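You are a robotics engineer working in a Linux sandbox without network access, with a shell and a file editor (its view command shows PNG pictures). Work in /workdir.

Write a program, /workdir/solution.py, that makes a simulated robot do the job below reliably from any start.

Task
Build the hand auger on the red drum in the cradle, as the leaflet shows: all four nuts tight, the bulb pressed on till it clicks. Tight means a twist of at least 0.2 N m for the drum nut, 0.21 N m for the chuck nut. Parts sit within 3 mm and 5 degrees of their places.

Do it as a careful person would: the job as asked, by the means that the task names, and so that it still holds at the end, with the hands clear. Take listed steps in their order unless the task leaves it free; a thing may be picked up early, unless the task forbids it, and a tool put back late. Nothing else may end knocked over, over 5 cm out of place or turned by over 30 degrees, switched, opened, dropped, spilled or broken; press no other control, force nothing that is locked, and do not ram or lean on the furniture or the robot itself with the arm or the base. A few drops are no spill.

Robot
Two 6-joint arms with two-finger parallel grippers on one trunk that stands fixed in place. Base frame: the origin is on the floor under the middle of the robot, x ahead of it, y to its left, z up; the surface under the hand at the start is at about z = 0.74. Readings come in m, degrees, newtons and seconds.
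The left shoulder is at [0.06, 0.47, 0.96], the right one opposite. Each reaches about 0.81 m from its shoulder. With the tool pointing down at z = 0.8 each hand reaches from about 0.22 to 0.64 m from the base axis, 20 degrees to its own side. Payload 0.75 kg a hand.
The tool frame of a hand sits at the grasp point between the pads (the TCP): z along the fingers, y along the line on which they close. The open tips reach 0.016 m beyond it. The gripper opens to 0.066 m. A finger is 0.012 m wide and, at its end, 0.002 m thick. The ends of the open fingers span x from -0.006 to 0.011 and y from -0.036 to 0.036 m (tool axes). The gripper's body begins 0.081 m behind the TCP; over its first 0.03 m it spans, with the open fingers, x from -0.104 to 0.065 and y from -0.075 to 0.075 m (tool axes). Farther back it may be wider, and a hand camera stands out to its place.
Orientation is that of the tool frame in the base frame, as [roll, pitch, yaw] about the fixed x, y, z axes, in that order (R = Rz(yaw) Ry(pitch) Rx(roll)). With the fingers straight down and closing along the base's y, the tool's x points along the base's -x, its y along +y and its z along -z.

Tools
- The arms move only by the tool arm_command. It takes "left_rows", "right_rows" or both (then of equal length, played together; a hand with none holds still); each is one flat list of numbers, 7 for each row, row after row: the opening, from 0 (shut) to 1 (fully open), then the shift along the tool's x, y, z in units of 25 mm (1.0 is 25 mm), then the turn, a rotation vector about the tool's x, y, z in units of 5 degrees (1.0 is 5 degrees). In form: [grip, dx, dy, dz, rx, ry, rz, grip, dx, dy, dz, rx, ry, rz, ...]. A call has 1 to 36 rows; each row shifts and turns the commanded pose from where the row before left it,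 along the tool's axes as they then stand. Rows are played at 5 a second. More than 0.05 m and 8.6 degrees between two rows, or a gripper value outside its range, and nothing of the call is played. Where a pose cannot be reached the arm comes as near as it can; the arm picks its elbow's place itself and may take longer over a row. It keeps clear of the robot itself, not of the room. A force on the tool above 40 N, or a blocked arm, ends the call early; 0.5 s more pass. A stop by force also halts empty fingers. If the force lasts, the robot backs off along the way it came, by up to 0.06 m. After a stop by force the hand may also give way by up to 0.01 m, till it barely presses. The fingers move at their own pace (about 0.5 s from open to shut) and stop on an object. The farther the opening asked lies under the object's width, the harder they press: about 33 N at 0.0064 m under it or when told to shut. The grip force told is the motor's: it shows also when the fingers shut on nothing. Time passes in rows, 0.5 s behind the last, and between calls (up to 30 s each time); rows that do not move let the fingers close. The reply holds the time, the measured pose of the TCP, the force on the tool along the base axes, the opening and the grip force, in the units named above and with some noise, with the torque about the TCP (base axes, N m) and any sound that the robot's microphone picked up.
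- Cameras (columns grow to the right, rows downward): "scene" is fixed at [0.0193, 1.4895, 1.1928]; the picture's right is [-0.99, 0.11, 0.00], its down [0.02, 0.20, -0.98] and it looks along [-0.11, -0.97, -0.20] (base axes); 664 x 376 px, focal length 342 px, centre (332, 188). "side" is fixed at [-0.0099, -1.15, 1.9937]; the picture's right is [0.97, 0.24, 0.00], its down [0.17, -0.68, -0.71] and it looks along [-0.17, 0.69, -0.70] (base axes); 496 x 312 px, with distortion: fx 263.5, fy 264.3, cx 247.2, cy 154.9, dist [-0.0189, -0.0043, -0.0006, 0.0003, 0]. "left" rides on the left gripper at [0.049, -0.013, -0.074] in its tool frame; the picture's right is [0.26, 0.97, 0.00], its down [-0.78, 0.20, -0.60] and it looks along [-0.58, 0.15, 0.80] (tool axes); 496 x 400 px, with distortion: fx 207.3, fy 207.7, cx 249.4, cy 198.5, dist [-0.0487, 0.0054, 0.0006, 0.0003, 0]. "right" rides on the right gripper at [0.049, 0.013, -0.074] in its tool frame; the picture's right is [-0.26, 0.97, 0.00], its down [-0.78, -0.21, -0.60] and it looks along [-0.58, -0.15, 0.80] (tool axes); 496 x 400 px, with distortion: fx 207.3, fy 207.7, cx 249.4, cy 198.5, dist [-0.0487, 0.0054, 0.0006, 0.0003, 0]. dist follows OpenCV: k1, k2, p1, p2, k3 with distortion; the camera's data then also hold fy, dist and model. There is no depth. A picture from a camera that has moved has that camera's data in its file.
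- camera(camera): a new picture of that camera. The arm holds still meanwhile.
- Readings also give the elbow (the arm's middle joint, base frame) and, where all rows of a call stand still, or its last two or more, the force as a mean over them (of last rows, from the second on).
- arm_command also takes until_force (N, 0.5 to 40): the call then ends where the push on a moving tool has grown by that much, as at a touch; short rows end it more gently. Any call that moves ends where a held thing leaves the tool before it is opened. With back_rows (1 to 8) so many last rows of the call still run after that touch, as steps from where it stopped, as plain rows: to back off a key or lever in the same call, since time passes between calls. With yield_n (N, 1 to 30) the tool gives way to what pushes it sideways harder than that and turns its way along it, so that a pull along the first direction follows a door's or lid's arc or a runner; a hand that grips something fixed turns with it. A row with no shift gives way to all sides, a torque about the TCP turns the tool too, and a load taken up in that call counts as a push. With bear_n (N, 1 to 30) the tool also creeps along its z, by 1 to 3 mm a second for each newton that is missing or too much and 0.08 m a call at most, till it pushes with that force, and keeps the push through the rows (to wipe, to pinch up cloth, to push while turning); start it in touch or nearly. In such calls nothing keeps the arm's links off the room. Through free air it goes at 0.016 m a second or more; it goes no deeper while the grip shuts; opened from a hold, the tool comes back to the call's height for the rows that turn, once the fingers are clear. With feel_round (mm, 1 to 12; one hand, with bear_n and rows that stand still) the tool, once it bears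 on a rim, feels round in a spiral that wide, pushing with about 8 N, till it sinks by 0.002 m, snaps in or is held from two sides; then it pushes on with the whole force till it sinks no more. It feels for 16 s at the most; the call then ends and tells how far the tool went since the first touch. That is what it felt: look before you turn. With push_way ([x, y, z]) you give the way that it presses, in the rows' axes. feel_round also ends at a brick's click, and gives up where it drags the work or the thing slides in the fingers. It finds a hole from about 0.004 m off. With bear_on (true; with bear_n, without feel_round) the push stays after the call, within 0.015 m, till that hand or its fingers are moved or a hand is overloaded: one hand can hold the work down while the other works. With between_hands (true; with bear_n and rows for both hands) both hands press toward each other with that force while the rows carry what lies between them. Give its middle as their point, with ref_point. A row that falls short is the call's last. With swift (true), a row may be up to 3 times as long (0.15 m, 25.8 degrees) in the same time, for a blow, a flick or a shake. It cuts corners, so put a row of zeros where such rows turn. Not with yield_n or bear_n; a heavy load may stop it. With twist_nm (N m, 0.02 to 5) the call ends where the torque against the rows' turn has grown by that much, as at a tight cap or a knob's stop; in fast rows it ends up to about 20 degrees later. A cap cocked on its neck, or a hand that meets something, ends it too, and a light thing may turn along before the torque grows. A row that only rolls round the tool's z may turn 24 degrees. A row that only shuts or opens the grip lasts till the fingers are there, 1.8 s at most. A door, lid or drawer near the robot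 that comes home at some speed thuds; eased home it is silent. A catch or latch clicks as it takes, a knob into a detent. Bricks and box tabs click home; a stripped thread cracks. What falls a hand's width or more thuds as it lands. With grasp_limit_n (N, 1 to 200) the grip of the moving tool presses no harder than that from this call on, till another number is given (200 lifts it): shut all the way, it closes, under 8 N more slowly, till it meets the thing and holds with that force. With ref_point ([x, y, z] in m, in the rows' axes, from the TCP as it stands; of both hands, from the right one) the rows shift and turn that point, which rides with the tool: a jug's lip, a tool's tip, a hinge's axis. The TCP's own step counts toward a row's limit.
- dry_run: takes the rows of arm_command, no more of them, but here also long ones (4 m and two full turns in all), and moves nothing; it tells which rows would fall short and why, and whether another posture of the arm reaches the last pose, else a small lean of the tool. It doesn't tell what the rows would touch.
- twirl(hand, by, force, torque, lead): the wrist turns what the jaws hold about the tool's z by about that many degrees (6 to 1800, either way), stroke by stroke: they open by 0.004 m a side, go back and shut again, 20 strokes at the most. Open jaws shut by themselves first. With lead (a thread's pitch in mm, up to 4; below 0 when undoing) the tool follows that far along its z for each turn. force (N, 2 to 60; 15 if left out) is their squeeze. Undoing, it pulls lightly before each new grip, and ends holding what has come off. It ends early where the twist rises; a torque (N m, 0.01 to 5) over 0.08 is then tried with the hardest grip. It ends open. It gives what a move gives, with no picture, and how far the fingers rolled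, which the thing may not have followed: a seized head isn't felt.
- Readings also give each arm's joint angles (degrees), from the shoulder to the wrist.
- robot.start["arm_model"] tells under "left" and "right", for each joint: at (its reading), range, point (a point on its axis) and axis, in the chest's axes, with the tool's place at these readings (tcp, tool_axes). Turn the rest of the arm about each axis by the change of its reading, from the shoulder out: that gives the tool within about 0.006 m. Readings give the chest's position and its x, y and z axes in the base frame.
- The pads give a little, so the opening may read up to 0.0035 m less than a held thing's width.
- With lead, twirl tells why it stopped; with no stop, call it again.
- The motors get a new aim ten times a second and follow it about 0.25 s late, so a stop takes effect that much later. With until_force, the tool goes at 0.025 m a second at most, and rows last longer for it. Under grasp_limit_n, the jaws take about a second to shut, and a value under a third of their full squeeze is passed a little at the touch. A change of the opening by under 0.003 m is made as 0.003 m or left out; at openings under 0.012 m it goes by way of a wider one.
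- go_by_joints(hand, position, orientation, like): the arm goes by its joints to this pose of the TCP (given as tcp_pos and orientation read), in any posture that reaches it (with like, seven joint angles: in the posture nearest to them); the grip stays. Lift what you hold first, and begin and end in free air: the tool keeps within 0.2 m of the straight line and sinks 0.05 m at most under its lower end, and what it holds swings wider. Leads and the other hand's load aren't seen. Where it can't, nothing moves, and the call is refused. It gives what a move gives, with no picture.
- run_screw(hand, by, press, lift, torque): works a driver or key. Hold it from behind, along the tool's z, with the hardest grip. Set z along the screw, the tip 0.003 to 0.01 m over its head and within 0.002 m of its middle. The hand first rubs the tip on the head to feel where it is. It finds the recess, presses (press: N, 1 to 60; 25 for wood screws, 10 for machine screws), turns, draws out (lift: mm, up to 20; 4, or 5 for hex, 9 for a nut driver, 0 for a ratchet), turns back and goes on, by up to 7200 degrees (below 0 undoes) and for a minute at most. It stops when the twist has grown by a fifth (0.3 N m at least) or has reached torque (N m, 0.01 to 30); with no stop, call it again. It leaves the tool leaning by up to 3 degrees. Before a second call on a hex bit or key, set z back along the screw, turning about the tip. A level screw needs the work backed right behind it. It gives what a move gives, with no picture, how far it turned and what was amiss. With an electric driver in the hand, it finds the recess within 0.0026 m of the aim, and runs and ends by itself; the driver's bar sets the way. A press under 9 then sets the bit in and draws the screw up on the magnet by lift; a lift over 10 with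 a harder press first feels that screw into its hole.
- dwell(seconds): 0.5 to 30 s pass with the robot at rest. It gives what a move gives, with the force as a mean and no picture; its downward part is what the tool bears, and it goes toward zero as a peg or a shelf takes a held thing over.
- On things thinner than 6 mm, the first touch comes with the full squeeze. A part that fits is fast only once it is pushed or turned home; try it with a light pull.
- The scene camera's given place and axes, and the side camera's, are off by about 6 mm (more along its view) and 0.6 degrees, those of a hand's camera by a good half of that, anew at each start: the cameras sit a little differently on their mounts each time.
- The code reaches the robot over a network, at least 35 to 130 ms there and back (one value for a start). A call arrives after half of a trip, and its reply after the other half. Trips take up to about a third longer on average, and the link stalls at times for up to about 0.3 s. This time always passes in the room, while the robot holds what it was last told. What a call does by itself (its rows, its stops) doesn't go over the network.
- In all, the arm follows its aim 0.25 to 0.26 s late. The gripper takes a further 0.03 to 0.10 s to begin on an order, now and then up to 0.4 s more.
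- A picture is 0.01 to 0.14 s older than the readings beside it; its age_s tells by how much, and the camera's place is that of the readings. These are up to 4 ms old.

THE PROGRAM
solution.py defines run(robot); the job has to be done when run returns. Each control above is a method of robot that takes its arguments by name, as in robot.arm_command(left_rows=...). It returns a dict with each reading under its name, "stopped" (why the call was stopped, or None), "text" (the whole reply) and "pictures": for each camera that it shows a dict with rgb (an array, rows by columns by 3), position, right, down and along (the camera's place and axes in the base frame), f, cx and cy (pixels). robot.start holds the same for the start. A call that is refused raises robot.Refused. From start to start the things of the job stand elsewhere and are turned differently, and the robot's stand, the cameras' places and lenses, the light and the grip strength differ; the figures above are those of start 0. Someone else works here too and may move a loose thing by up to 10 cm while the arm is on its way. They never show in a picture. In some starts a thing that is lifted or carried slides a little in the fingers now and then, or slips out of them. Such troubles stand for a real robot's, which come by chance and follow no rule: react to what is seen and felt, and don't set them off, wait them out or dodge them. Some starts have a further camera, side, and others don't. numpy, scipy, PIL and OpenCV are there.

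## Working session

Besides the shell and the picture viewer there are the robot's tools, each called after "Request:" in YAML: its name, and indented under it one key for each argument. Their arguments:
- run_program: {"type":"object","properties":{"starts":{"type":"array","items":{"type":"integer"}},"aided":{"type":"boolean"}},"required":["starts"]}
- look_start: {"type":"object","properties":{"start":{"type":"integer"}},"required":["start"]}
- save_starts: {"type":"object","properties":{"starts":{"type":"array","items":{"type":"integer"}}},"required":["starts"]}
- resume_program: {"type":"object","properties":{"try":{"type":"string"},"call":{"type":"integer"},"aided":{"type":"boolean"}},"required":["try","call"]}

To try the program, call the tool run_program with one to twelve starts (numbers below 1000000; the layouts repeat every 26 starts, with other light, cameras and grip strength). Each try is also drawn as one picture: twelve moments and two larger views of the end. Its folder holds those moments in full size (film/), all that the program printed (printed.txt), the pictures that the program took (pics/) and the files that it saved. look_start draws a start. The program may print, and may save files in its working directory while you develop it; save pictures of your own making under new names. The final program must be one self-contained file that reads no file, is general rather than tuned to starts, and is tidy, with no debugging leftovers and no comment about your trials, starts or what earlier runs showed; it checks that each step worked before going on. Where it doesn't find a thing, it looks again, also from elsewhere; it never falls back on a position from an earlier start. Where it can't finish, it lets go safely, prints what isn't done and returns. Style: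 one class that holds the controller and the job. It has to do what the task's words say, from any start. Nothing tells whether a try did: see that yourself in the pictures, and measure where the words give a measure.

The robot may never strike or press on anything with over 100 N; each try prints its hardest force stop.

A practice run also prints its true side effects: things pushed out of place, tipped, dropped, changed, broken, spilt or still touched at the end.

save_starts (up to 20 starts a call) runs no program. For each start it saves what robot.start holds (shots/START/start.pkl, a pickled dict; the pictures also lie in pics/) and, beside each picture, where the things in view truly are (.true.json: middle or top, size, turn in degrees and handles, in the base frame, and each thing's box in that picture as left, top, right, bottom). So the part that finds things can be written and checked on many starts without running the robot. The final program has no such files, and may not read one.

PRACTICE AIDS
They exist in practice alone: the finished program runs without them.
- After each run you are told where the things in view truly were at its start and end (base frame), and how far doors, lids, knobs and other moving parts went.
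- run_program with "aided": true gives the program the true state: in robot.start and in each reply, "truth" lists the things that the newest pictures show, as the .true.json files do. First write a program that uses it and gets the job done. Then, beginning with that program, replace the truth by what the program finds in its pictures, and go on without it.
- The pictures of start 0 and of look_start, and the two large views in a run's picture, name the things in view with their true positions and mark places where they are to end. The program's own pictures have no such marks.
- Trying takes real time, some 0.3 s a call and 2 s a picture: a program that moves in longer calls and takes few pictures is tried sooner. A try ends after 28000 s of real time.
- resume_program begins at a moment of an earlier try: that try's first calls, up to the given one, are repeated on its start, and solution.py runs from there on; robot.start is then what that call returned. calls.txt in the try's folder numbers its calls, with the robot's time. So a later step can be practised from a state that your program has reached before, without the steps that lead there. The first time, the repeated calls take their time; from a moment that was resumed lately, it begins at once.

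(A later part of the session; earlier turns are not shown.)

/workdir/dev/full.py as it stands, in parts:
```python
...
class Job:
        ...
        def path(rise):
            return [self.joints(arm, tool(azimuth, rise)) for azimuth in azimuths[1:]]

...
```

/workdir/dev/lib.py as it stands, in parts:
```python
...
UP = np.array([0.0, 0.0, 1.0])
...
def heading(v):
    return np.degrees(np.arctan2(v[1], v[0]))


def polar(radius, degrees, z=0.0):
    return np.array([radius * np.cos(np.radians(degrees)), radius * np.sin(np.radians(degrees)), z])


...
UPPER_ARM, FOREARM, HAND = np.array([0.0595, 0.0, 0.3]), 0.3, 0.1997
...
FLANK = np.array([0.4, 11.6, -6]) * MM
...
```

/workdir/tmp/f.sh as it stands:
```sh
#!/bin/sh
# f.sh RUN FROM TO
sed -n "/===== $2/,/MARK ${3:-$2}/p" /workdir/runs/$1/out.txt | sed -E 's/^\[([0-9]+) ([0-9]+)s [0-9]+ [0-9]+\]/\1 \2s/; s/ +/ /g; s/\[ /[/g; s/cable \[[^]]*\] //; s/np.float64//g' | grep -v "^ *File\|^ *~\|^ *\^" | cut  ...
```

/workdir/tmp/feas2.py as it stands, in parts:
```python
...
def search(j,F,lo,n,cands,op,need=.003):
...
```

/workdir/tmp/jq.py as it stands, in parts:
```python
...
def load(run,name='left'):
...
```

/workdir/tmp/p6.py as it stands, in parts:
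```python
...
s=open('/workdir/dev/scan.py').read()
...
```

```bash
cd /workdir; sh tmp/f.sh 049_start41 00 03 260 | grep -n "grip\|=====" | head -30; tail -30 runs/049_start41/printed.txt | cut -c1-250; ls runs/049_start41 runs/049_start41/film | head -50 | tr '\n' ' '
```

```text
1:0 0s ===== 00prepare
3:44 58s locate 12 coil 0.65 e[-5. -3. -2.] | cover 0.92 e[-3. -1. 4.] | nut 0.81 e[-6. 0. 0.] | nut 0.78 e[-6. 2. -0.] | nut 0.55 e[-4. 0. -0.] | ring 0.57 e[1. 2. -0.] | grip 0.31 NONE | collet 0.41 e[-195. -291. -1.] | chuck 0.58 e[-5. 0. 1.] | bulb 0.74 e[-8
4:74 154s locate 12 coil 0.66 e[1. 2. -2.] | cover 0.95 e[1. -1. 1.] | nut 0.95 e[2. 1. 0.] | nut 0.93 e[1. 1. -0.] | nut 0.90 e[2. 1. -0.] | ring 0.79 e[2. 1. 1.] | grip 0.44 e[-72. -72. -0.] | collet 0.71 e[2. 2. 2.] | chuck 0.66 e[2. 1. -1.] | bulb 0.80 e[2. 
5:99 211s locate 24 coil 0.67 e[1. 1. -0.] | cover 0.94 e[0. -1. 1.] | nut 0.95 e[2. 1. -1.] | nut 0.95 e[3. 1. 0.] | nut 0.94 e[1. 1. -0.] | ring 0.84 e[2. 1. 0.] | grip 0.76 e[1. 2. 2.] | collet 0.80 e[1. 2. 2.] | chuck 0.74 e[2. 1. -1.] | bulb 0.79 e[2. 1. -1
7:99 211s ===== 01gather
8:103 248s find grip moved [-3. -3. 0.] 0.65 e[-2. -1. 2.]
9:103 248s plan grip [723. -90. 742.] right cost 5.57 hold 2 tilt 40 az 62 ('via', array([460., -40., 740.]), array([0., 0., 1.]))
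11:109 268s find grip moved [58. -31. -0.] 0.69 e[-2. 0. 2.]
12:109 268s recover there is no way to grip the grip [None, None]
22:135 325s ===== 02seat_coil coil
30:174 384s locate 12 coil 0.64 e[1. 1. -2.] | cover 0.95 e[1. -0. 1.] | nut 0.96 e[2. 1. 1.] | nut 0.90 e[2. 1. -0.] | nut 0.87 e[1. 1. 0.] | ring 0.84 e[1. 1. 1.] | grip 0.45 up90 e[-38. -86. -0.] | collet 0.69 e[2. 2. 1.] | chuck 0.69 e[2. 0. -0.] | bulb 0.84 
42:204 461s ===== 03gather
43:235 515s locate 12 cover 0.93 e[1. -1. 0.] | nut 0.93 e[2. 1. 0.] | nut 0.89 e[2. 1. -1.] | nut 0.88 e[1. 1. -0.] | ring 0.82 e[2. 1. 1.] | grip 0.36 NONE | collet 0.71 e[2. 2. 2.] | chuck 0.71 e[2. 0. -1.] | bulb 0.86 e[2. 1. 1.]
44:261 574s locate 24 cover 0.94 e[0. -0. 1.] | nut 0.94 e[3. 1. 1.] | nut 0.92 e[2. 1. -1.] | nut 0.90 e[1. 1. 1.] | ring 0.80 e[1. 1. 1.] | grip 0.46 up91 e[-37. -85. 0.] | collet 0.78 e[1. 2. 3.] | chuck 0.77 e[3. 1. -2.] | bulb 0.85 e[2. 1. 1.]
45:287 636s locate 36 cover 0.94 e[-0. -0. 2.] | nut 0.95 e[2. 1. -2.] | nut 0.94 e[3. 0. 0.] | nut 0.89 e[1. 1. 1.] | ring 0.83 e[1. 1. 1.] | grip 0.46 up91 e[-37. -85. 0.] | collet 0.80 e[1. 2. 2.] | chuck 0.76 e[2. 0. -0.] | bulb 0.82 e[1. 1. 2.]
46:317 713s locate 12 cover 0.94 e[1. -1. 0.] | nut 0.95 e[3. 1. -0.] | nut 0.90 e[2. 1. -1.] | nut 0.88 e[2. 1. -0.] | ring 0.83 e[2. 1. 1.] | grip 0.45 up90 e[-41. -90. -0.] | collet 0.71 e[2. 2. 2.] | chuck 0.66 e[2. 0. -0.] | bulb 0.78 e[3. 1. 0.]
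47:343 772s locate 24 cover 0.93 e[0. -0. 1.] | nut 0.94 e[3. 1. 0.] | nut 0.94 e[2. 1. -1.] | nut 0.90 e[1. 1. 0.] | ring 0.80 e[2. 1. 1.] | grip 0.47 up90 e[-37. -86. 0.] | collet 0.78 e[1. 2. 2.] | chuck 0.74 e[2. 1. -1.] | bulb 0.82 e[1. 1. 3.]
48:369 834s locate 36 cover 0.93 e[-0. -0. 2.] | nut 0.94 e[2. 1. -1.] | nut 0.94 e[1. 1. -0.] | nut 0.93 e[3. 1. 1.] | ring 0.83 e[1. 1. 1.] | grip 0.47 up90 e[-37. -86. 0.] | collet 0.79 e[1. 1. 2.] | chuck 0.75 e[2. 0. 0.] | bulb 0.82 e[1. 1. 2.]
49:373 871s recover the grip is not to be seen [None, None]
steps done 12
runs/049_start41: calls.txt film film.png log.pkl out.txt pics printed.txt solution.py state_00.pkl state_01.pkl state_02.pkl state_03.pkl state_04.pkl state_05.pkl state_06.pkl state_07.pkl state_08.pkl state_09.pkl state_10.pkl state_11.pkl views.pkl  runs/049_start41/film: 00_0s.png 01_52s.png 02_141s.png 03_259s.png 04_440s.png 05_804s.png 06_1259s.png 07_1629s.png 08_2013s.png 09_2350s.png 10_2892s.png 11_3443s.png 
```

```bash
cd /workdir; sh tmp/f.sh 049_start46 05 10 200 | grep -v "confirm\|grasp\|bring\|MARK\|find\|lower"; cat tmp/ny.py; python tmp/ny.py 049_start46
```

```text
228 501s ===== 05start_nut nut
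233 516s plan nut [352. 58. 742.] left cost 2.12 hold 0 tilt 40 az 55 direct
248 545s inspect [1.7 0.9 1.9] [-0.1 0. 0.6] part [0. -0. -0.1] [0. 0. -0.] [0.68 0. 0.69]
262 569s inspect [0.3 0.2 1.3] [-0.2 0.2 0.9] [0.75 0.6 0.92] seat 10.7 ([0.558, 0.001, 0.82], -60.0, 0)
262 569s plan roll right [-45.58 -44. -1. ]
265 579s inspect [0.8 -1.3 -0.5] [0. 0. 1.4] [0.81 0. 0.93] seat 9.6 ([0.558, 0.001, 0.82], -60.0, 0)
284 672s ===== 06start_nut nut
288 682s plan nut [387. -336. 741.] right cost 0.64 hold 0 tilt 35 az -125 direct
302 708s inspect [-0.8 2.5 0.8] [-0.5 0.1 2. ] part [0.1 -0. -0.1] [0. 0. -0.] [0.76 0. 0.71]
315 729s inspect [-1. 1.3 0.2] [-0.4 0.1 1.8] [0.75 1. 0.81] seat 10.4 ([0.431, 0.071, 0.82], -121.0, 0)
315 729s plan roll right [144.42 48. -1. ]
317 734s inspect [-0.3 3.2 0. ] [-0.1 0.4 1.8] [0.63 0. 0.82] seat 10.0 ([0.431, 0.071, 0.82], -121.0, 0)
336 827s ===== 07start_nut nut
340 838s plan nut [420. -178. 742.] right cost 0.7 hold 0 tilt 25 az -25 direct
353 861s inspect [0.3 -0.6 -0.2] [-0.1 -0.1 -1.8] part [-0. 0. 0.] [0. -0. -0.] [0.81 0. 0.82]
363 876s inspect [-1. -1.6 -0.6] [-0.1 -0. -1.9] [0.79 0.74 0.86] seat 11.3 ([0.431, -0.071, 0.82], -107.0, 0)
363 876s plan roll left [-145.58 -48. 1. ]
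366 888s inspect [-1.3 -1.4 -0. ] [0. 0.1 -1.6] [0.67 0. 0.87] seat 10.9 ([0.431, -0.071, 0.82], -107.0, 0)
385 980s ===== 08fasten_nut nut
385 980s plan pinch inf
385 980s plan pinch 6.49 left 45 [-74. -89.]
392 994s inspect [1.4 1.9 0.9] [0. -0.1 -0.3] [0.59 0. 0.7 ] seat 5.1 ([0.558, 0.001, 0.815], 170.0, 0)
400 1004s wrench [0.16 0.15 0.25 0.14] idle [-0.16 -0.09] 0.0238
403 1008s inspect [1.1 1.3 0.9] [-0.3 0.1 1.1] [0.66 0. 0.73] seat 4.9 ([0.558, 0.002, 0.815], 160.0, 0)
412 1019s wrench [0.18 0.2 0.11 0.12] idle [-0.16 -0.09] 0.0235
415 1022s inspect [1.4 1.4 0.7] [-0.2 0.2 1.2] [0.65 0. 0.73] seat 5.0 ([0.558, 0.003, 0.815], 148.0, 0)
425 1036s wrench [0.06 -0.03 0.25 0. ] idle [-0.16 -0.09] 0.0235
428 1039s inspect [0.6 1.1 0.4] [-0.1 0.1 0.2] [0.66 0. 0.69] seat 5.2 ([0.557, 0.001, 0.815], 136.0, 0)
438 1050s wrench [0.14 0.01 0.02 0.16] idle [-0.16 -0.09] 0.0235
441 1054s inspect [1. 1.5 0.7] [-0.1 0.1 0.3] [0.68 0. 0.69] seat 4.9 ([0.558, 0.001, 0.815], 124.0, 0)
449 1064s wrench [0.2 0.18 0.29 0.15] idle [-0.16 -0.09] 0.0235
452 1067s inspect [1.2 1.6 0.9] [-0.3 0.1 0.8] [0.62 0. 0.69] seat 4.6 ([0.558, 0.002, 0.815], 110.0, 0)
462 1079s wrench [0.14 0.11 0.2 0.14] idle [-0.16 -0.09] 0.0235
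465 1083s inspect [1.2 1.3 1. ] [-0.3 0.2 1.1] [0.63 0. 0.7 ] seat 4.7 ([0.558, 0.002, 0.815], 101.0, 0)
474 1094s wrench [0.17 0.13 0.19 0.14] idle [-0.16 -0.09] 0.0235
476 1097s ===== 09fasten_nut nut
476 1097s plan pinch 1.06 left 25 [-47. -74.]
476 1097s plan pinch 0.98 left 0 [94. 67.]
485 1111s inspect [-0. 1.4 0. ] [-0.3 0.1 1.5] [0.75 1. 0.79] seat 4.9 ([0.431, 0.071, 0.814], -127.0, 0)
497 1126s wrench [-0.04 0.15 0.23 0.2 0.19 0.31] idle [-0.09 -0.11] 0.0238
500 1130s inspect [-0.3 0.5 0.2] [-0.3 0.1 -0.8] [0.75 1. 0.72] seat 5.1 ([0.434, 0.072, 0.814], -148.0, 0)
512 1144s wrench [0.19 0.22 0.16 0.11 0.24 0.23] idle [-0.09 -0.11] 0.0238
515 1148s inspect [-0.1 0.6 -0.1] [-0.2 0.2 -1.4] [0.74 1. 0.71] seat 4.8 ([0.435, 0.072, 0.814], -150.0, 0)
527 1162s wrench [0.2 0.21 0.23 0.11 0.09 0.25] idle [-0.09 -0.11] 0.0235
530 1167s inspect [0.3 0.4 -0.1] [-0.1 0.2 -1.4] [0.71 1. 0.72] seat 4.8 ([0.436, 0.073, 0.814], -151.0, 0)
542 1181s wrench [0.09 0.19 0.22 0.15 0.12 0.22] idle [-0.09 -0.11] 0.0235
545 1185s inspect [0.3 0.4 0.2] [-0.2 0.2 -1.5] [0.72 1. 0.72] seat 4.7 ([0.436, 0.073, 0.814], -152.0, 0)
557 1199s wrench [0.12 0.25 0.19 0.19 0.14 0.2 ] idle [-0.09 -0.11] 0.0235
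560 1204s inspect [0.4 0.5 -0.2] [-0.2 0.2 -1.4] [0.72 1. 0.73] seat 4.8 ([0.436, 0.073, 0.814], -153.0, 0)
571 1217s wrench [0.08 0.15 0.22 0.18 0.16 0.22] idle [-0.09 -0.11] 0.0235
574 1221s inspect [0.2 0.4 0.2] [-0.2 0.2 -1.5] [0.71 1. 0.72] seat 4.8 ([0.436, 0.073, 0.814], -154.0, 0)
585 1234s wrench [0.05 0.21 0.19 0.14 0.12 0.2 ] idle [-0.09 -0.11] 0.0235
587 1237s ===== 10fasten_nut nut
587 1237s plan pinch 1.04 right 0 [-67. -94.]
587 1237s plan pinch 0.97 right 0 [-67. -94.]
597 1254s inspect [0.5 -1.4 -0.9] [-0. -0. -2.] [0.91 0. 0.82] seat 4.8 ([0.431, -0.071, 0.814], -114.0, 0)
608 1266s wrench [0.22 0.25 0.22 0.18 0.21 0.32] idle [-0.06 -0.06] 0.0235
611 1270s inspect [1. -1.1 -0.8] [0. 0. -1.8] [0.88 0. 0.84] seat 4.9 ([0.432, -0.071, 0.814], -125.0, 0)
622 1282s wrench [0.28 0.31 0.26 0.21 0.18 0.24] idle [-0.06 -0.06] 0.0235
625 1285s inspect [1.4 -0.9 -0.9] [0. -0. -1.7] [0.89 0. 0.81] seat 4.9 ([0.432, -0.071, 0.814], -129.0, 0)
635 1297s wrench [0.18 0.21 0.28 0.24 0.21 0.23] idle [-0.06 -0.06] 0.0235
import pickle, numpy as np, sys
for run in sys.argv[1:]:
    L=pickle.load(open(f'/workdir/runs/{run}/log.pkl','rb'))
    seq={0:[],1:[],2:[],3:[]}; cy=None; c0=None
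    for e in L:
        T=e['r'].get('truth')
        if e['name']!='camera' or not T: continue
        for t in T:
            if t['name']=='auger drum' and c0 is None: c0=np.array(t['centre'][:2])-[.012,0]
        for t in T:
            if t['name']=='drum cover' and t['centre'][2]>.8: cy=(t['yaw']+30)%60-30; cy=(cy-30+30)%60-30
        for t in T:
            if t['name']=='drum nut' and .805<t['centre'][2]<.823 and c0 is not None:
                d=np.array(t['centre'][:2])-c0; k=int(round(np.degrees(np.arctan2(d[1],d[0]))/120))%3
                it=(e['tag'][:2],round(t['centre'][2]*1000),int(t['yaw']),cy)
                if not seq[k] or seq[k][-1][1:3]!=it[1:3]: seq[k].append(it)
            if t['name']=='chuck nut' and .92<t['centre'][2]<.945 and e['tag'][:2]>='15':
                it=(e['tag'][:2],round(t['centre'][2]*1000),int(t['yaw']),cy)
                if not seq[3] or seq[3][-1][1:3]!=it[1:3]: seq[3].append(it)
    print(run)
    for k in seq: print('  ',k,' '.join(f'{a}:{z}/{y}({c if c is None else int(c)})' for a,z,y,c in seq[k]))
049_start46
   0 05:820/-60(1) 06:815/172(2) 07:815/169(-2) 08:815/170(0) 08:815/160(2) 08:815/148(2) 08:815/136(1) 08:815/124(1) 08:815/110(2) 08:815/101(2) 09:815/87(2) 09:815/84(-1) 09:815/83(-2) 10:815/84(-1) 15:815/85(0) 16:815/83(-2)
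   1 06:820/-121(2) 07:814/-130(-2) 08:814/-128(0) 08:814/-127(2) 08:814/-128(1) 08:814/-127(1) 09:814/-148(-1) 09:814/-150(-1) 09:814/-151(-2) 09:814/-152(-2) 09:814/-153(-2) 09:814/-154(-2) 10:814/-155(-2) 11:814/-154(-1) 16:814/-155(-2)
   2 07:820/-107(-2) 08:814/-112(0) 08:814/-111(2) 08:814/-112(1) 08:814/-111(1) 09:814/-113(-1) 09:814/-114(-1) 10:814/-125(-1) 10:814/-129(-1) 11:814/-130(-1) 16:814/-131(-2)
   3 15:938/45(0) 16:932/-2(-2)
```

```bash
cd /workdir; cat > tmp/rf.py <<'E'
import sys, pickle, re, numpy as np
sys.path.insert(0,'/workdir/dev')
from lib import *
np.set_printoptions(precision=1, suppress=True, linewidth=200)
for run in sys.argv[1:]:
    L=pickle.load(open(f'/workdir/runs/{run}/log.pkl','rb'))
    out=open(f'/workdir/runs/{run}/out.txt').read()
    for m in re.finditer(r'\[(\d+) \d+s[^\]]*\]   plan roll (\w+) \[([^\]]*)\]', out):
        n=int(m.group(1)); name=m.group(2); facing,lean,side=map(float,m.group(3).split())
        rows=[]; q=None
        for e in L:
            if n<e['n']<n+26 and e['name']=='arm_command' and name+'_rows' in e['kw']:
                r=e['r']; R=Rotation.from_euler('xyz',r[name+'_orientation'],degrees=True).as_matrix()
                F=np.array(r[name+'_force']); T=np.array(r[name+'_ft_torque'])
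                tw=T+np.cross(HAND*R[:,2],F); lever=R@(FLANK*[1,side,1]+UP*HAND)
                nn,tt=polar(1,facing),polar(1,facing-90)
                A=np.c_[np.cross(lever,nn),np.cross(lever,tt)]
                x=np.linalg.lstsq(A,tw,rcond=None)[0]
                k=len(e['kw'][name+'_rows'])//7
                if k>=25 or rows: rows.append(f'{k}:{x[0]:.1f},{x[1]:.1f}'); q=r[name+'_joint angles']
                if len(rows)>3 and k<6: break
        print(run[4:], name[0], round(facing), lean, np.round(q)[[1,3,4,5]].astype(int), ' '.join(rows))
E
python tmp/rf.py 049_start46 049_start42 049_start31 049_start33 049_start55 049_start41
```

```text
start46 r -46 -44.0 [60 53 54 40] 33:-2.9,-5.3 33:-3.2,3.2 33:-6.4,9.5 33:-5.0,11.2 33:-4.8,8.8 36:-6.7,15.4 7:12.8,-18.1 36:-6.0,14.2 8:12.4,-17.2 36:-7.6,12.9 9:14.8,-15.6 36:-8.2,14.5 8:14.1,-18.1 36:-6.4,11.5 9:13.8,-16.4 3:-6.8,13.8
start46 r 144 48.0 [ 55  63 -62  35] 33:-6.3,-11.6 33:-6.8,-10.9 33:-4.2,-8.7 33:-4.4,-13.2 33:-6.5,-10.9 36:-5.5,-11.6 10:2.0,-13.6 36:6.6,7.1 8:2.7,-13.8 36:5.8,5.3 8:3.1,-19.5 36:6.3,8.8 8:2.2,-16.9 36:5.1,6.7 8:2.5,-18.2 2:-5.5,-8.8
start46 l -146 -48.0 [ 54  66 -68  36] 34:-1.1,-5.7 4:-3.7,-7.6 2:1.8,-6.4 34:-4.9,3.9 33:-5.4,5.8 33:-4.4,2.5 33:-3.1,0.8 33:-3.2,3.1 36:-5.1,11.6 7:12.5,-13.9 36:-6.0,6.3 8:14.3,-11.5 36:-6.0,9.2 8:13.6,-13.5 36:-3.8,-0.1 8:15.4,-16.7 36:-2.6,0.8 9:12.7,-15.0 3:-5.9,10.7
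start42 l 51 48.0 [66 42 57 42] 36:-2.8,10.2 5:-0.8,7.7 4:-0.8,8.7 2:1.1,7.3
start42 r 161 52.0 [ 68  38 -38  26] 36:-3.3,7.5 2:-3.4,7.0 5:-1.4,-15.1 2:0.1,-13.7
start42 l -139 -48.0 [ 49  76 -69  32] 31:-2.0,-5.8 3:-3.1,-6.5 2:0.7,-4.8 2:-2.2,-1.4
start42 r 161 52.0 [ 66  42 -42  24] 36:-4.6,7.8 2:-4.3,8.7 4:-4.0,7.2 2:-1.2,-8.7
start42 r 161 52.0 [ 67  40 -39  25] 36:-3.8,6.7 1:-2.3,6.8 5:-0.6,-16.4 2:-2.2,2.4
start31 l 39 48.0 [46 84 77 49] 36:-3.1,8.3 4:-2.0,6.7 5:-11.5,-5.3 2:-9.7,-3.3
start31 l 74 -48.0 [ 51  72  34 104] 36:0.2,-1.4 36:0.1,-3.1 36:2.6,1.3 36:1.4,-0.1 36:2.4,0.9 36:5.6,-18.3 13:2.3,-19.8 36:2.5,-20.7 13:3.5,-21.2 36:3.3,-20.2 13:2.2,-21.0 36:3.2,-17.5 13:3.7,-19.4 36:-0.2,-23.5 13:-1.2,-24.9 4:5.6,17.1
start31 l -141 -48.0 [ 32 112 -90  37] 34:-3.9,2.3 33:-4.2,1.8 33:-2.6,-0.1 33:-4.4,-1.2 33:-2.0,-1.9 36:-5.6,6.1 7:19.5,-5.2 36:-3.6,2.1 8:16.1,-8.2 36:-2.4,3.6 8:17.2,-6.4 36:-4.3,4.8 8:18.7,-9.3 36:-2.7,0.5 8:18.4,-11.5 3:-5.5,5.3
start33 l 40 48.0 [56 63 65 47] 36:-2.0,9.3 3:-1.1,5.5 4:-5.9,-2.8 2:0.7,0.2
start33 l 75 -48.0 [ 66  43  34 112] 25:-1.2,-19.6 4:-1.8,-26.1 2:0.0,-14.7 2:-3.1,1.3
start33 l -140 -48.0 [ 40  95 -85  32] 29:-2.8,-5.4 4:-3.3,-6.2 2:2.4,-3.9 34:-3.6,-1.9 33:-3.6,0.9 33:-1.7,-1.9 33:-2.8,1.1 33:-2.4,-3.1 36:-4.6,7.2 7:14.8,-7.5 36:-2.9,1.2 8:14.9,-6.5 36:-1.9,2.2 8:14.5,-8.0 36:-4.8,3.0 8:16.2,-10.9 36:-3.6,0.0 8:15.9,-11.8 3:-4.5,-0.1
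start55 l 45 48.0 [65 42 52 42] 36:-1.0,0.5 6:-1.0,8.5 4:-0.5,6.7 2:-0.8,2.9
start55 r 145 48.0 [ 56  61 -59  36] 35:-2.0,6.6 5:-6.6,-12.7 2:3.3,7.4 33:-6.6,-10.7 33:-5.3,-12.7 33:-6.2,-9.1 33:-5.7,-12.0 33:-5.1,-13.1 36:-5.6,-9.5 10:3.2,-16.1 36:-4.9,-8.5 10:3.6,-18.0 36:-5.0,-12.1 10:4.4,-16.5 36:-5.5,-10.6 10:4.9,-18.5 36:-6.4,-9.4 10:3.8,-17.0 4:-5.9,-9.3
start55 l -145 -48.0 [ 52  68 -66  36] 34:-2.0,-7.4 4:-3.4,-3.0 2:-1.6,-1.0 34:-2.9,3.8 33:-4.4,0.1 33:-3.9,2.3 33:-1.8,1.2 33:-2.5,-1.8 36:-4.0,12.3 7:12.4,-12.2 36:-2.0,1.8 9:11.4,-13.4 36:-6.1,9.9 8:12.2,-11.6 36:-5.7,9.5 8:13.4,-15.1 36:-5.2,6.3 8:12.1,-13.4 3:-5.8,11.1
start41 l 40 48.0 [57 59 65 51] 36:-3.0,6.3 3:-3.0,6.9 5:-11.2,-10.0 2:1.5,4.2
start41 l 80 -48.0 [ 64  47  38 111] 34:-0.4,22.0 33:-0.5,21.5 33:0.2,23.1 33:-0.7,19.4 33:-0.0,18.3 36:3.7,28.0 7:9.5,-19.9 36:0.6,24.9 8:9.5,-24.2 36:-0.7,25.5 8:9.6,-34.6 36:0.6,22.1 8:11.1,-36.2 36:3.7,3.5 8:12.0,-36.6 3:1.7,29.3
start41 l -140 -48.0 [ 41  94 -82  33] 30:-3.3,-2.7 5:-3.8,-2.8 2:1.0,-4.5 34:-3.2,0.7 33:-2.3,3.2 33:-4.7,2.8 33:-5.2,4.2 33:-2.7,1.0 36:-4.5,7.2 7:15.5,-6.3 36:-4.4,3.7 8:14.7,-8.5 36:-4.6,3.4 8:14.9,-6.2 36:-2.7,-0.1 8:15.2,-13.3 36:-4.6,5.4 8:18.2,-13.4 3:-5.2,6.2
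```

```bash
cd /workdir; sed -i 's/tw=T+np.cross(HAND\*R\[:,2\],F)/tw=T/' tmp/rf.py; sed -i 's/if len(rows)>3 and k<6: break/if len(rows)>8 and k<4: break/' tmp/rf.py; python tmp/rf.py 049_start46 049_start42 049_start31 049_start33 049_start55 049_start41 | cut -c1-260
```

```text
start46 r -46 -44.0 [60 53 54 40] 33:-0.3,0.6 33:0.7,-1.4 33:0.8,-1.2 33:0.7,-1.4 33:-0.7,0.4 36:0.6,-1.4 7:-1.0,1.0 36:0.6,-1.5 8:-0.4,2.1 36:0.5,-1.5 9:-0.3,1.7 36:0.7,-1.2 8:-0.6,1.5 36:0.3,-1.5 9:-0.9,1.6 3:0.6,-1.3
start46 r 144 48.0 [ 55  63 -62  35] 33:0.8,1.0 33:0.7,0.9 33:1.3,0.8 33:1.2,0.9 33:0.8,1.3 36:1.3,0.4 10:0.5,1.5 36:-1.3,-0.5 8:-0.4,-0.4 36:-0.9,-0.0 8:0.5,1.0 36:-1.2,-0.9 8:0.7,1.0 36:-1.4,-0.7 8:0.2,1.2 2:1.1,1.1
start46 l -146 -48.0 [ 54  66 -68  36] 34:-1.3,0.6 4:-1.0,0.9 2:-1.4,0.2 34:0.8,-0.5 33:0.8,-0.7 33:1.1,-0.9 33:0.5,-0.0 33:1.2,-1.0 36:1.0,-0.8 7:-0.8,1.1 36:-1.0,-0.1 8:-0.9,1.0 36:1.1,-1.1 8:-0.9,0.9 36:1.1,-0.9 8:-1.0,1.1 36:0.9,-1.1 9:-1.1,0.3 3:1.1,-0.9
start42 l 51 48.0 [64 46 59 41] 36:0.3,-2.4 5:-0.4,-2.1 4:-0.4,-1.6 2:-0.4,-0.1 2:0.5,0.1 33:0.5,1.5 33:-0.5,0.1 33:-0.1,0.8 33:0.9,1.3 33:0.3,1.9 36:1.2,0.5 10:0.4,1.1 36:0.0,-1.2 8:0.1,1.3 36:-0.9,-0.7 8:-0.0,1.2 36:-1.3,-0.7 8:0.0,0.9 36:-0.5,-0.3 8:-0.2,0.
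start42 r 161 52.0 [ 62  47 -10 100] 36:0.4,-2.2 2:0.5,-2.6 5:0.3,1.1 2:-0.3,2.2 2:-0.2,1.8 34:-0.2,-1.6 36:0.3,-2.1 10:-1.7,3.3 36:0.3,0.8 9:-1.5,3.2 36:0.2,-1.7 5:0.0,1.3 5:-0.0,-2.1 17:0.0,-1.2 24:-1.6,0.4 36:-0.4,1.9 5:0.4,-1.6 5:0.5,-1.5 2:0.8,-1.4
start42 l -139 -48.0 [ 50  74 -67  32] 31:-1.0,1.3 3:-1.1,0.8 2:-0.8,0.4 2:-1.3,0.9 34:1.2,-1.1 33:1.6,-0.4 33:1.7,-0.5 33:1.7,-0.2 33:1.4,-0.6 36:1.1,-1.3 7:-1.1,0.5 36:0.9,-0.7 8:-1.4,0.5 36:1.3,-0.5 8:-1.2,1.0 36:1.2,-1.0 8:-1.3,1.0 36:1.0,-0.8 9:-1.2,1.0 3
start42 r 161 52.0 [-23 116   3  88] 36:0.4,-2.3 2:0.5,-2.6 4:0.3,-2.6 2:-0.1,2.3 2:0.4,1.8 36:0.1,0.2 8:-1.5,3.5 36:0.3,0.1 8:-0.6,2.8 36:0.4,1.8 9:-0.9,3.0 36:0.3,1.8 9:-1.2,3.0 36:0.2,1.7 8:-1.3,3.6 4:0.3,1.6 5:-0.3,-2.1 35:-1.7,-0.1
start42 r 161 52.0 [-23 116   3  88] 36:0.2,-2.2 1:0.6,-2.7 5:0.5,-2.5 2:-0.1,1.2 2:-0.1,0.2 36:0.5,1.8 8:-0.6,2.5 36:0.2,1.7 9:-1.4,3.3 36:0.2,1.8 8:-0.8,2.9 36:0.4,1.8 9:-0.3,2.2 36:0.5,1.7 8:-1.5,3.4 4:0.3,1.4 5:-0.3,-1.9 36:-1.6,-0.1
start31 l 39 48.0 [-22 113   6  90] 36:-0.9,-1.3 4:-1.6,-0.5 5:-1.6,-0.2 2:-0.6,0.4 33:0.9,-0.1 33:0.7,0.2 33:1.8,0.3 33:1.5,-0.6 33:1.3,-0.2 36:1.6,-0.2 10:0.2,-0.2 36:1.0,-0.8 8:1.4,-0.3 36:1.8,-0.4 10:-1.1,0.2 36:1.1,0.2 10:-0.8,0.6 36:2.3,-1.2 10:-0.2,0.2 
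start31 l 74 -48.0 [ 20 112   6  40] 36:-1.1,-1.9 36:0.0,2.4 36:0.5,2.6 36:-1.2,-1.5 36:0.3,2.2 36:-0.1,2.1 13:0.8,2.4 36:0.3,2.3 13:0.3,2.4 36:0.3,2.6 13:1.0,2.5 36:0.8,2.5 13:0.2,2.5 36:0.1,2.2 13:0.3,2.2 4:0.5,1.7 5:-1.4,-2.5 28:-0.0,-1.8 19:0.7,-1.4
start31 l -141 -48.0 [ 32 112 -90  37] 34:2.1,0.2 33:2.0,0.4 33:1.9,0.0 33:1.9,0.1 33:2.1,0.4 36:-1.8,-0.7 7:2.4,0.2 36:2.1,0.3 8:2.3,0.3 36:1.9,-0.2 8:2.3,0.6 36:2.0,0.1 8:2.0,0.5 36:1.4,0.0 8:2.2,0.3 3:1.3,-0.0
start33 l 40 48.0 [54 65 65 46] 36:-0.8,-1.6 3:-1.5,-1.2 4:-1.4,-1.1 2:0.7,-0.1 33:-0.8,-0.3 33:0.5,0.6 33:1.4,1.2 33:0.6,0.7 33:0.5,0.7 36:-0.8,0.6 10:0.8,0.9 36:-0.1,0.6 8:1.4,1.0 36:-0.5,0.3 8:1.2,0.8 36:-0.7,-0.8 8:1.1,0.9 36:-0.8,-1.1 8:0.8,0.7 2:1.5,1.0
start33 l 75 -48.0 [ 14 121   1  34] 25:-0.4,-2.3 4:-0.6,-2.2 2:-0.1,2.0 2:-0.3,1.5 34:-0.3,2.1 33:-0.1,2.5 33:-0.3,1.9 33:-0.3,1.9 33:-0.3,1.6 36:-0.9,-2.4 7:0.8,2.1 36:-0.9,-1.6 9:0.7,2.0 36:-0.3,2.2 8:1.2,2.5 36:-0.3,2.2 9:1.3,3.2 36:0.0,1.6 9:0.5,2.5 4:-0.
start33 l -140 -48.0 [ 40  95 -85  32] 29:-1.7,0.6 4:-0.5,0.3 2:1.7,0.3 34:1.4,0.4 33:-0.4,0.4 33:1.7,0.4 33:1.9,-0.0 33:1.7,0.0 36:0.9,-0.2 7:-1.3,-0.1 36:2.1,-0.1 8:1.2,0.0 36:1.9,-0.2 8:-0.3,-0.3 36:1.9,-0.1 8:-0.3,0.1 36:-0.6,0.3 8:2.5,0.3 3:0.7,-0.2
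start55 l 45 48.0 [62 50 57 41] 36:0.2,-2.5 6:-0.2,-2.4 4:-0.7,-2.0 2:-1.3,-1.0 2:0.3,-1.1 33:0.3,2.0 33:0.5,2.0 33:0.5,2.0 33:0.7,1.8 33:0.7,2.1 36:0.6,1.6 10:0.3,1.8 36:-0.0,-0.3 8:0.5,1.5 36:-0.7,-1.8 8:0.1,2.1 36:-0.8,-1.5 8:0.2,2.1 36:-0.2,-0.9 8:0.1,2.1 
start55 r 145 48.0 [ 16 127  46  25] 35:-0.6,-1.4 5:-0.7,-1.4 2:-0.5,-1.3 33:0.6,1.6 33:0.7,1.2 33:-0.1,-0.1 33:0.3,1.0 33:0.7,1.2 36:0.7,0.3 10:0.3,1.2 36:0.5,0.8 10:0.2,1.0 36:0.7,1.1 10:0.3,1.3 36:0.3,0.9 10:0.5,1.1 36:-0.5,-1.2 10:-0.4,0.6 4:0.8,1.3 5:-0.3
start55 l -145 -48.0 [ 52  68 -66  36] 34:-1.0,1.7 4:-1.3,1.3 2:-1.1,1.1 34:1.7,-0.9 33:1.1,-1.3 33:1.4,-1.2 33:1.7,-0.9 33:1.8,-0.6 36:1.3,-1.1 7:-1.3,0.7 36:0.9,-0.8 9:-1.2,1.0 36:1.3,-1.1 8:-0.8,0.9 36:1.5,-1.2 8:-1.2,1.2 36:1.2,-1.3 8:-1.2,1.2 3:1.1,-1.3
start41 l 40 48.0 [55 63 66 49] 36:-0.3,-1.6 3:-1.2,-0.8 5:-0.7,-1.0 2:0.8,1.1 2:1.2,-0.5 33:-0.3,0.5 33:0.8,1.3 33:-1.0,0.5 33:1.0,0.8 33:1.0,0.8 36:0.3,-0.1 10:0.7,0.6 36:-0.3,0.6 8:0.9,0.6 36:-0.4,-1.1 8:0.6,0.9 36:1.7,-0.4 8:-0.1,0.5 36:-1.1,-1.1 8:-0.3,0.
start41 l 80 -48.0 [ 64  47  38 111] 34:-0.8,-1.2 33:-0.6,-0.2 33:-0.4,0.8 33:-0.7,-1.7 33:-0.4,1.5 36:-0.9,-2.0 7:1.1,2.1 36:-0.4,1.2 8:1.4,2.6 36:-1.0,-2.1 8:0.2,1.8 36:-0.6,0.1 8:1.5,2.9 36:-0.2,2.0 8:1.3,2.7 3:-0.9,-2.0
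start41 l -140 -48.0 [ 41  94 -82  33] 30:-1.5,-0.5 5:-1.2,0.5 2:1.7,0.5 34:1.6,-0.1 33:1.0,-0.3 33:-0.8,-0.3 33:1.4,-0.3 33:1.6,-0.1 36:-1.4,-0.2 7:1.7,-0.2 36:1.5,-0.3 8:-0.9,-0.4 36:0.4,-0.4 8:-0.2,-0.0 36:0.8,-0.3 8:-1.6,0.1 36:1.3,-0.3 8:1.9,-0.0 3:1.6,-0
```

```bash
cd /workdir; cat > tmp/rf.py <<'E'
import sys, pickle, re, numpy as np
sys.path.insert(0,'/workdir/dev')
from lib import *
np.set_printoptions(precision=1, suppress=True, linewidth=200)
for run in sys.argv[1:]:
    L=pickle.load(open(f'/workdir/runs/{run}/log.pkl','rb'))
    out=open(f'/workdir/runs/{run}/out.txt').read()
    for m in re.finditer(r'\[(\d+) \d+s[^\]]*\]   plan roll (\w+) \[([^\]]*)\]', out):
        n=int(m.group(1)); name=m.group(2); facing,lean,side=map(float,m.group(3).split())
        rows=[]; air=[]; last=0
        for e in L:
            if n<e['n']<n+28 and e['name']=='arm_command' and name+'_rows' in e['kw']:
                r=e['r']; F=np.array(r[name+'_force']); q=r[name+'_joint angles']
                p=np.array(r[name+'_tcp_pos']); R=Rotation.from_euler('xyz',r[name+'_orientation'],degrees=True).as_matrix()
                sh=np.array([.06,.47 if name=='left' else -.47,.96]); h=heading(p-HAND*R[:,2]-sh)
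                lat=polar(1,h+90); c=lat@polar(1,facing); k=len(e['kw'][name+'_rows'])//7
                if last==36 and 6<k<14: rows.append(F@lat*np.sign(c)); cc=abs(c); tt=lat@polar(1,facing-90)*np.sign(c)
                elif 32<k<35: air.append(F@lat*np.sign(c))
                last=k
        if rows: print(run[4:], name[0], round(facing), lean, 'cos %.2f t %.2f'%(cc,tt), 'air', np.array(air), 'pressed', np.array(rows))
E
python tmp/rf.py 049_start46 049_start42 049_start31 049_start33 049_start55 049_start41 $(ls runs | grep ^048) | cut -c1-200; python tmp/ny.py 049_start42 049_start31 049_start33 049_start55 049_start41 | cut -c1-150
```

```text
start46 r -46 -44.0 cos 0.98 t 0.21 air [-0.5 -0.2 -0.7 -0.9 -0.1] pressed [7.4 7.  7.6 8.6 7.6]
start46 r 144 48.0 cos 0.98 t -0.19 air [-0.9 -1.2 -0.3 -0.2 -0.8] pressed [6.1 7.8 8.  7.6 8.9]
start46 l -146 -48.0 cos 0.98 t 0.20 air [ 1.6 -1.4 -0.6 -0.8  0.1 -0.4 -0.6] pressed [6.6 7.8 6.7 6.8 5.1]
start42 l 51 48.0 cos 0.97 t -0.22 air [-0.6 -0.4 -1.6 -0.9  0. ] pressed [8.  8.  8.2 8.2 8.3]
start42 r 161 52.0 cos 0.98 t 0.21 air [1.3] pressed [5.5 5.4]
start42 l -139 -48.0 cos 0.98 t 0.18 air [-1.3 -1.5 -1.2 -0.9 -1.4] pressed [6.4 8.5 6.1 6.6 6.3]
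start42 r 161 52.0 cos 0.98 t 0.21 air [] pressed [4.9 3.9 4.7 4.7 6. ]
start42 r 161 52.0 cos 0.98 t 0.21 air [] pressed [4.1 5.5 4.7 4.3 5.5]
start31 l 39 48.0 cos 0.84 t -0.54 air [-0.3 -0.9 -1.3 -0.9 -1.1] pressed [ 8.3  8.4  9.3 11.2 10.2]
start31 l 74 -48.0 cos 1.00 t 0.06 air [] pressed [4.  4.8 3.5 4.  2.3]
start31 l -141 -48.0 cos 0.98 t 0.21 air [-1.3 -1.1 -1.1 -2.3 -1.1] pressed [6.  4.9 4.6 4.1 4.5]
start33 l 40 48.0 cos 0.89 t -0.45 air [-0.6 -0.8 -0.2  0.1  0.1] pressed [8.2 7.6 7.5 6.8 8.1]
start33 l 75 -48.0 cos 0.99 t 0.16 air [-1.3 -0.5 -0.8 -0.8 -0.5] pressed [ 6.5  7.9  8.3  9.4 10.4]
start33 l -140 -48.0 cos 0.98 t 0.22 air [-1.4  0.1 -0.6 -1.5 -1.7] pressed [7.1 5.8 6.6 6.  3.9]
start55 l 45 48.0 cos 0.98 t -0.21 air [-0.6 -1.2 -1.3 -0.8 -1.2] pressed [8.7 7.7 8.7 9.5 9.2]
start55 r 145 48.0 cos 0.99 t -0.17 air [-1.4 -0.1 -1.3 -0.2 -0.4] pressed [7.5 7.7 8.5 9.6 9.7]
start55 l -145 -48.0 cos 0.98 t 0.20 air [ 0.8 -0.2 -1.2 -1.5 -0.5 -1. ] pressed [6.4 6.4 5.9 5.3 5.4]
start41 l 40 48.0 cos 0.89 t -0.47 air [ 0.8 -0.5 -0.5 -1.4 -0.5] pressed [ 8.9  8.2  9.3 10.1 10.3]
start41 l 80 -48.0 cos 0.98 t 0.21 air [-0.2 -1.1 -0.7 -0.4 -0.8] pressed [4.8 6.3 7.2 8.3 9. ]
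start41 l -140 -48.0 cos 0.98 t 0.19 air [-0.5 -0.2 -0.4 -1.9 -0.9] pressed [6.4 7.9 7.9 7.5 6.6]
049_start42
   0 05:820/-64(0) 06:814/-74(-2) 07:814/-73(-2) 08:814/-72(0) 08:814/-78(0) 08:814/-80(0) 08:814/-87(-1) 08:814/-88(-1) 08:814/-87(0) 08:814/-88(-1) 
   1 06:820/-56(-1) 07:819/80(-2) 07:819/81(-1) 08:819/82(0) 08:819/81(-1) 08:819/82(0) 09:819/56(0) 09:819/30(0) 09:819/4(0) 09:816/73(-2) 09:816/48(
   2 07:820/-142(-1) 08:814/-148(0) 08:814/-149(-1) 08:814/-148(0) 09:814/-150(-2) 09:814/-149(-1) 09:814/-150(-2) 10:814/-165(-2) 10:814/-169(-2) 10:
   3 15:938/-156(-2) 16:932/140(-2)
049_start31
   0 05:820/-120(0) 06:814/-129(-2) 07:814/-128(0) 07:814/-127(0) 08:814/-133(0) 08:814/-136(1) 10:814/-137(1) 10:814/-138(0) 10:814/-139(-1) 12:814/-
   1 06:820/108(-2) 07:814/113(0) 08:814/114(1) 09:814/113(1) 09:814/93(0) 09:814/92(0) 10:814/91(0) 10:814/90(-1) 11:814/89(-1) 11:814/90(-1) 15:814/
   2 07:820/-134(0) 08:814/-137(0) 08:814/-136(1) 09:814/-137(0) 10:814/-136(1) 10:814/-150(0) 10:814/-153(-1) 11:814/-154(-1) 12:814/-153(0) 16:814/-
   3 15:938/99(0) 16:932/50(-1)
049_start33
   0 05:820/-104(0) 06:814/-107(-1) 07:814/-106(-1) 08:814/-105(0) 08:814/-122(-1) 08:814/-130(-1) 08:814/-129(0) 09:814/-132(-1)
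   1 06:820/-96(-1) 07:814/-104(-1) 08:814/-103(0) 08:814/-104(-1) 08:814/-103(0) 09:814/-104(-1) 09:814/-118(-1) 09:814/-124(-1) 10:814/-125(-1)
   2 07:820/-120(-1) 08:814/-128(0) 08:814/-129(-1) 08:814/-130(-1) 08:814/-129(0) 09:814/-130(-1) 10:814/-145(-1) 10:814/-148(-1) 11:814/-149(-1)
   3 15:938/117(-1) 16:932/58(-1)
049_start55
   0 05:820/-157(-1) 06:814/-169(-2) 06:814/-168(0) 07:814/-169(-2) 08:814/-167(0) 08:814/-175(1) 08:814/-176(0) 08:814/-177(-1) 09:814/-180(-1) 09:81
   1 06:820/15(0) 07:814/8(-2) 08:814/10(0) 08:814/8(-1) 09:814/9(-1) 09:814/-12(-2) 09:814/-13(-2) 09:814/-14(-2) 10:814/-15(-2) 15:814/-14(-1) 16:81
   2 07:820/-36(-2) 08:814/-43(0) 08:814/-42(1) 08:814/-43(0) 08:814/-44(-1) 09:814/-45(-2) 10:814/-53(-2) 10:814/-58(-1) 11:814/-59(-2)
   3 15:938/-108(-1) 16:932/-153(-2)
049_start41
   0 05:820/-152(0) 06:814/-158(-2) 06:814/-157(-2) 07:814/-156(-1) 08:814/-177(-1) 08:814/-179(-1) 09:814/179(-1)
   1 06:820/-67(-2) 07:814/-83(-2) 09:814/-88(-2) 09:814/-90(-2) 11:814/-92(-2)
   2 07:820/-159(-1) 08:814/-167(0) 08:814/-168(-1) 08:814/-169(-1) 10:814/178(-2) 10:814/177(-2) 11:814/173(-2) 11:814/174(-2)
   3 
```

```bash
cd /workdir; sh tmp/f.sh 049_start31 08 10 200 | grep "wrench\|pinch"; for r in 31 33 42 46 55 41; do echo $r $(grep -o "open 0.02[0-9]* [0-9.]*" runs/049_start$r/out.txt | tail -3 | tr '\n' ' '); done; python tmp/ny.py 049_start31 | cut -c1-330
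```

```text
313 808s plan pinch 0.39 left 0 [33. 6.]
313 808s plan pinch 0.05 left 0 [39. 12.]
334 837s wrench [0.21 0.12 0.17 0.2 0.06 0.06] idle [-0.06 0. ] 0.0216
348 852s wrench [0.27 0.22 0.17 0.16 0.11] idle [-0.06 0. ] 0.0216
361 866s wrench [0.25 0.27 0.17 0.18 0.11] idle [-0.06 0. ] 0.0216
371 877s wrench [0.27 0.36] idle [-0.06 0. ] 0.0236
373 880s plan pinch 1.05 left 0 [94. 67.]
373 880s plan pinch 0.89 left 0 [91. 64.]
392 904s wrench [0.06 0.12 0.23 0.25 0.31 -0.02] idle [-0.06 0.03] 0.0236
406 919s wrench [0.23 0.07 0.27 0.13 0.07] idle [-0.06 0.03] 0.0216
419 933s wrench [0.14 0.27 0.31 0.01 0.15 -0.11] idle [-0.06 0.03] 0.0208
421 936s plan pinch 0.4 left 0 [-87. -114.]
421 936s plan pinch 0.05 left 0 [-81. -108.]
441 966s wrench [0.19 0.23 0.18 0.34 0.14 0.17] idle [-0.08 -0.06] 0.0236
454 980s wrench [0.17 0.24 0.24 0.34 0.22 0.2 ] idle [-0.08 -0.06] 0.0228
469 995s wrench [0.07 0.26 0.22 0.28 0.14 0.2 ] idle [-0.08 -0.06] 0.0228
31 open 0.0224 24.9 open 0.0224 25.1 open 0.0224 25.2
33 open 0.0216 32.7 open 0.0216 32.9 open 0.0216 32.8
42 open 0.021 33.2 open 0.021 33.3 open 0.021 33.0
46 open 0.0218 27.1 open 0.0218 26.7 open 0.0218 27.4
55 open 0.022 29.9 open 0.022 29.9 open 0.022 30.1
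41 open 0.0236 24.7 open 0.0236 25.2 open 0.0236 25.4
049_start31
   0 05:820/-120(0) 06:814/-129(-2) 07:814/-128(0) 07:814/-127(0) 08:814/-133(0) 08:814/-136(1) 10:814/-137(1) 10:814/-138(0) 10:814/-139(-1) 12:814/-138(0) 16:814/-139(-1)
   1 06:820/108(-2) 07:814/113(0) 08:814/114(1) 09:814/113(1) 09:814/93(0) 09:814/92(0) 10:814/91(0) 10:814/90(-1) 11:814/89(-1) 11:814/90(-1) 15:814/91(0) 16:814/90(-1)
   2 07:820/-134(0) 08:814/-137(0) 08:814/-136(1) 09:814/-137(0) 10:814/-136(1) 10:814/-150(0) 10:814/-153(-1) 11:814/-154(-1) 12:814/-153(0) 16:814/-154(-1)
   3 15:938/99(0) 16:932/50(-1)
```

```bash
cd /workdir; cat > tmp/nt.py <<'E'
import pickle, numpy as np, sys, re
for run in sys.argv[1:]:
    L=pickle.load(open(f'/workdir/runs/{run}/log.pkl','rb')); out=open(f'/workdir/runs/{run}/out.txt').read()
    seq={0:[],1:[],2:[],3:[]}; c0=None; G=max(max(e['r'].get('left_grip_force',0),e['r'].get('right_grip_force',0)) for e in L)
    for e in L:
        T=e['r'].get('truth')
        if e['name']!='camera' or not T: continue
        for t in T:
            if t['name']=='auger drum' and c0 is None: c0=np.array(t['centre'][:2])-[.012,0]
        for t in T:
            if t['name']=='drum nut' and .805<t['centre'][2]<.823 and c0 is not None:
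                d=np.array(t['centre'][:2])-c0; seq[int(round(np.degrees(np.arctan2(d[1],d[0]))/120))%3].append((e['tag'][:2],round(t['centre'][2]*1000),t['yaw']))
    for k in range(3):
        m=re.search(r'===== %02dfasten(.*?)(MARK|Stopped)'%(8+k), out, re.S)
        if not m or not seq[k]: continue
        s=m.group(1); P=re.findall(r'plan pinch (\S+)( \w+ \d+ \[[^\]]*\])?', s)[:2]; w=int(float(P[1][0])+3<float(P[0][0]))
        W=re.findall(r'wrench \[([^\]]*)\] idle \[[^\]]*\] (\S+)', s); tw=[np.array(a.split(),float) for a,b in W]
        rolled=[y for t,z,y in seq[k] if t<'%02d'%(8+k)][-1]; d=lambda y:round((y-seq[k][0][2]+180)%360-180)
        print(run[:3],run[9:],k,'G%.0f'%G,'push' if w else 'deep',re.sub(r' +',' ',P[w][1]),'z',seq[k][-1][1],'D',d(rolled),d(seq[k][-1][2]),'n',len(W),'med %.2f max %.2f'%(np.median(np.concatenate(tw[1:] or tw)),max(map(max,tw))),'open',' '.join('%.1f'%(1000*float(b)) for a,b in W))
E
python tmp/nt.py $(ls runs | grep "^04[89]") 2>&1 | cut -c1-170
```

```text
048 26 0 G26 push  left 45 [-73. -91.] z 814 D -4 -25 n 5 med 0.12 max 0.34 open 23.4 23.7 23.7 23.7 23.8
048 26 1 G26 deep  left 0 [115. 88.] z 814 D -10 -21 n 3 med 0.17 max 0.36 open 23.5 21.5 21.8
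048 26 2 G26 deep  right 25 [71. 44.] z 814 D -5 -28 n 3 med 0.24 max 0.32 open 23.7 23.8 23.8
048 28 0 G28 push  left 45 [-73. -94.] z 814 D -2 -22 n 3 med 0.09 max 0.36 open 23.5 12.4 22.3
048 28 1 G28 deep  left 0 [97. 70.] z 814 D -7 -24 n 3 med 0.22 max 0.36 open 23.5 23.6 21.4
048 28 2 G28 deep  right 25 [74. 47.] z 814 D -7 -28 n 1 med 0.26 max 0.29 open 23.6
048 29 0 G34 push  right 45 [91. 73.] z 814 D -10 -28 n 3 med 0.29 max 0.54 open 23.2 23.2 23.2
048 29 1 G34 deep  left 0 [103. 76.] z 814 D -7 -28 n 3 med 0.22 max 0.40 open 22.1 23.2 21.6
048 29 2 G34 deep  right 0 [-67. -94.] z 814 D -5 -29 n 3 med 0.29 max 0.45 open 23.8 23.6 18.4
048 35 0 G31 deep  left 8 [39. 12.] z 814 D -2 -25 n 3 med 0.26 max 0.36 open 23.5 23.3 23.5
048 35 1 G31 deep  left 0 [116. 89.] z 814 D -3 -21 n 3 med 0.23 max 0.37 open 23.3 22.7 21.1
048 35 2 G31 deep  left 0 [ -86. -113.] z 814 D -4 -27 n 3 med 0.22 max 0.36 open 23.5 23.3 21.1
048 39 0 G34 push  left 39 [ -73. -100.] z 814 D -3 -25 n 3 med 0.26 max 0.37 open 23.4 23.4 23.4
048 39 1 G34 deep  left 0 [95. 68.] z 814 D -7 -27 n 3 med 0.25 max 0.40 open 23.1 21.6 23.4
Traceback (most recent call last):
  File "/workdir/tmp/nt.py", line 19, in <module>
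    print(run[:3],run[9:],k,'G%.0f'%G,'push' if w else 'deep',re.sub(r' +',' ',P[w][1]),'z',seq[k][-1][1],'D',d(rolled),d(seq[k][-1][2]),'n',len(W),'med %.2f max %.2f'%(n
                                                                                                                                                                          
ValueError: need at least one array to concatenate
```

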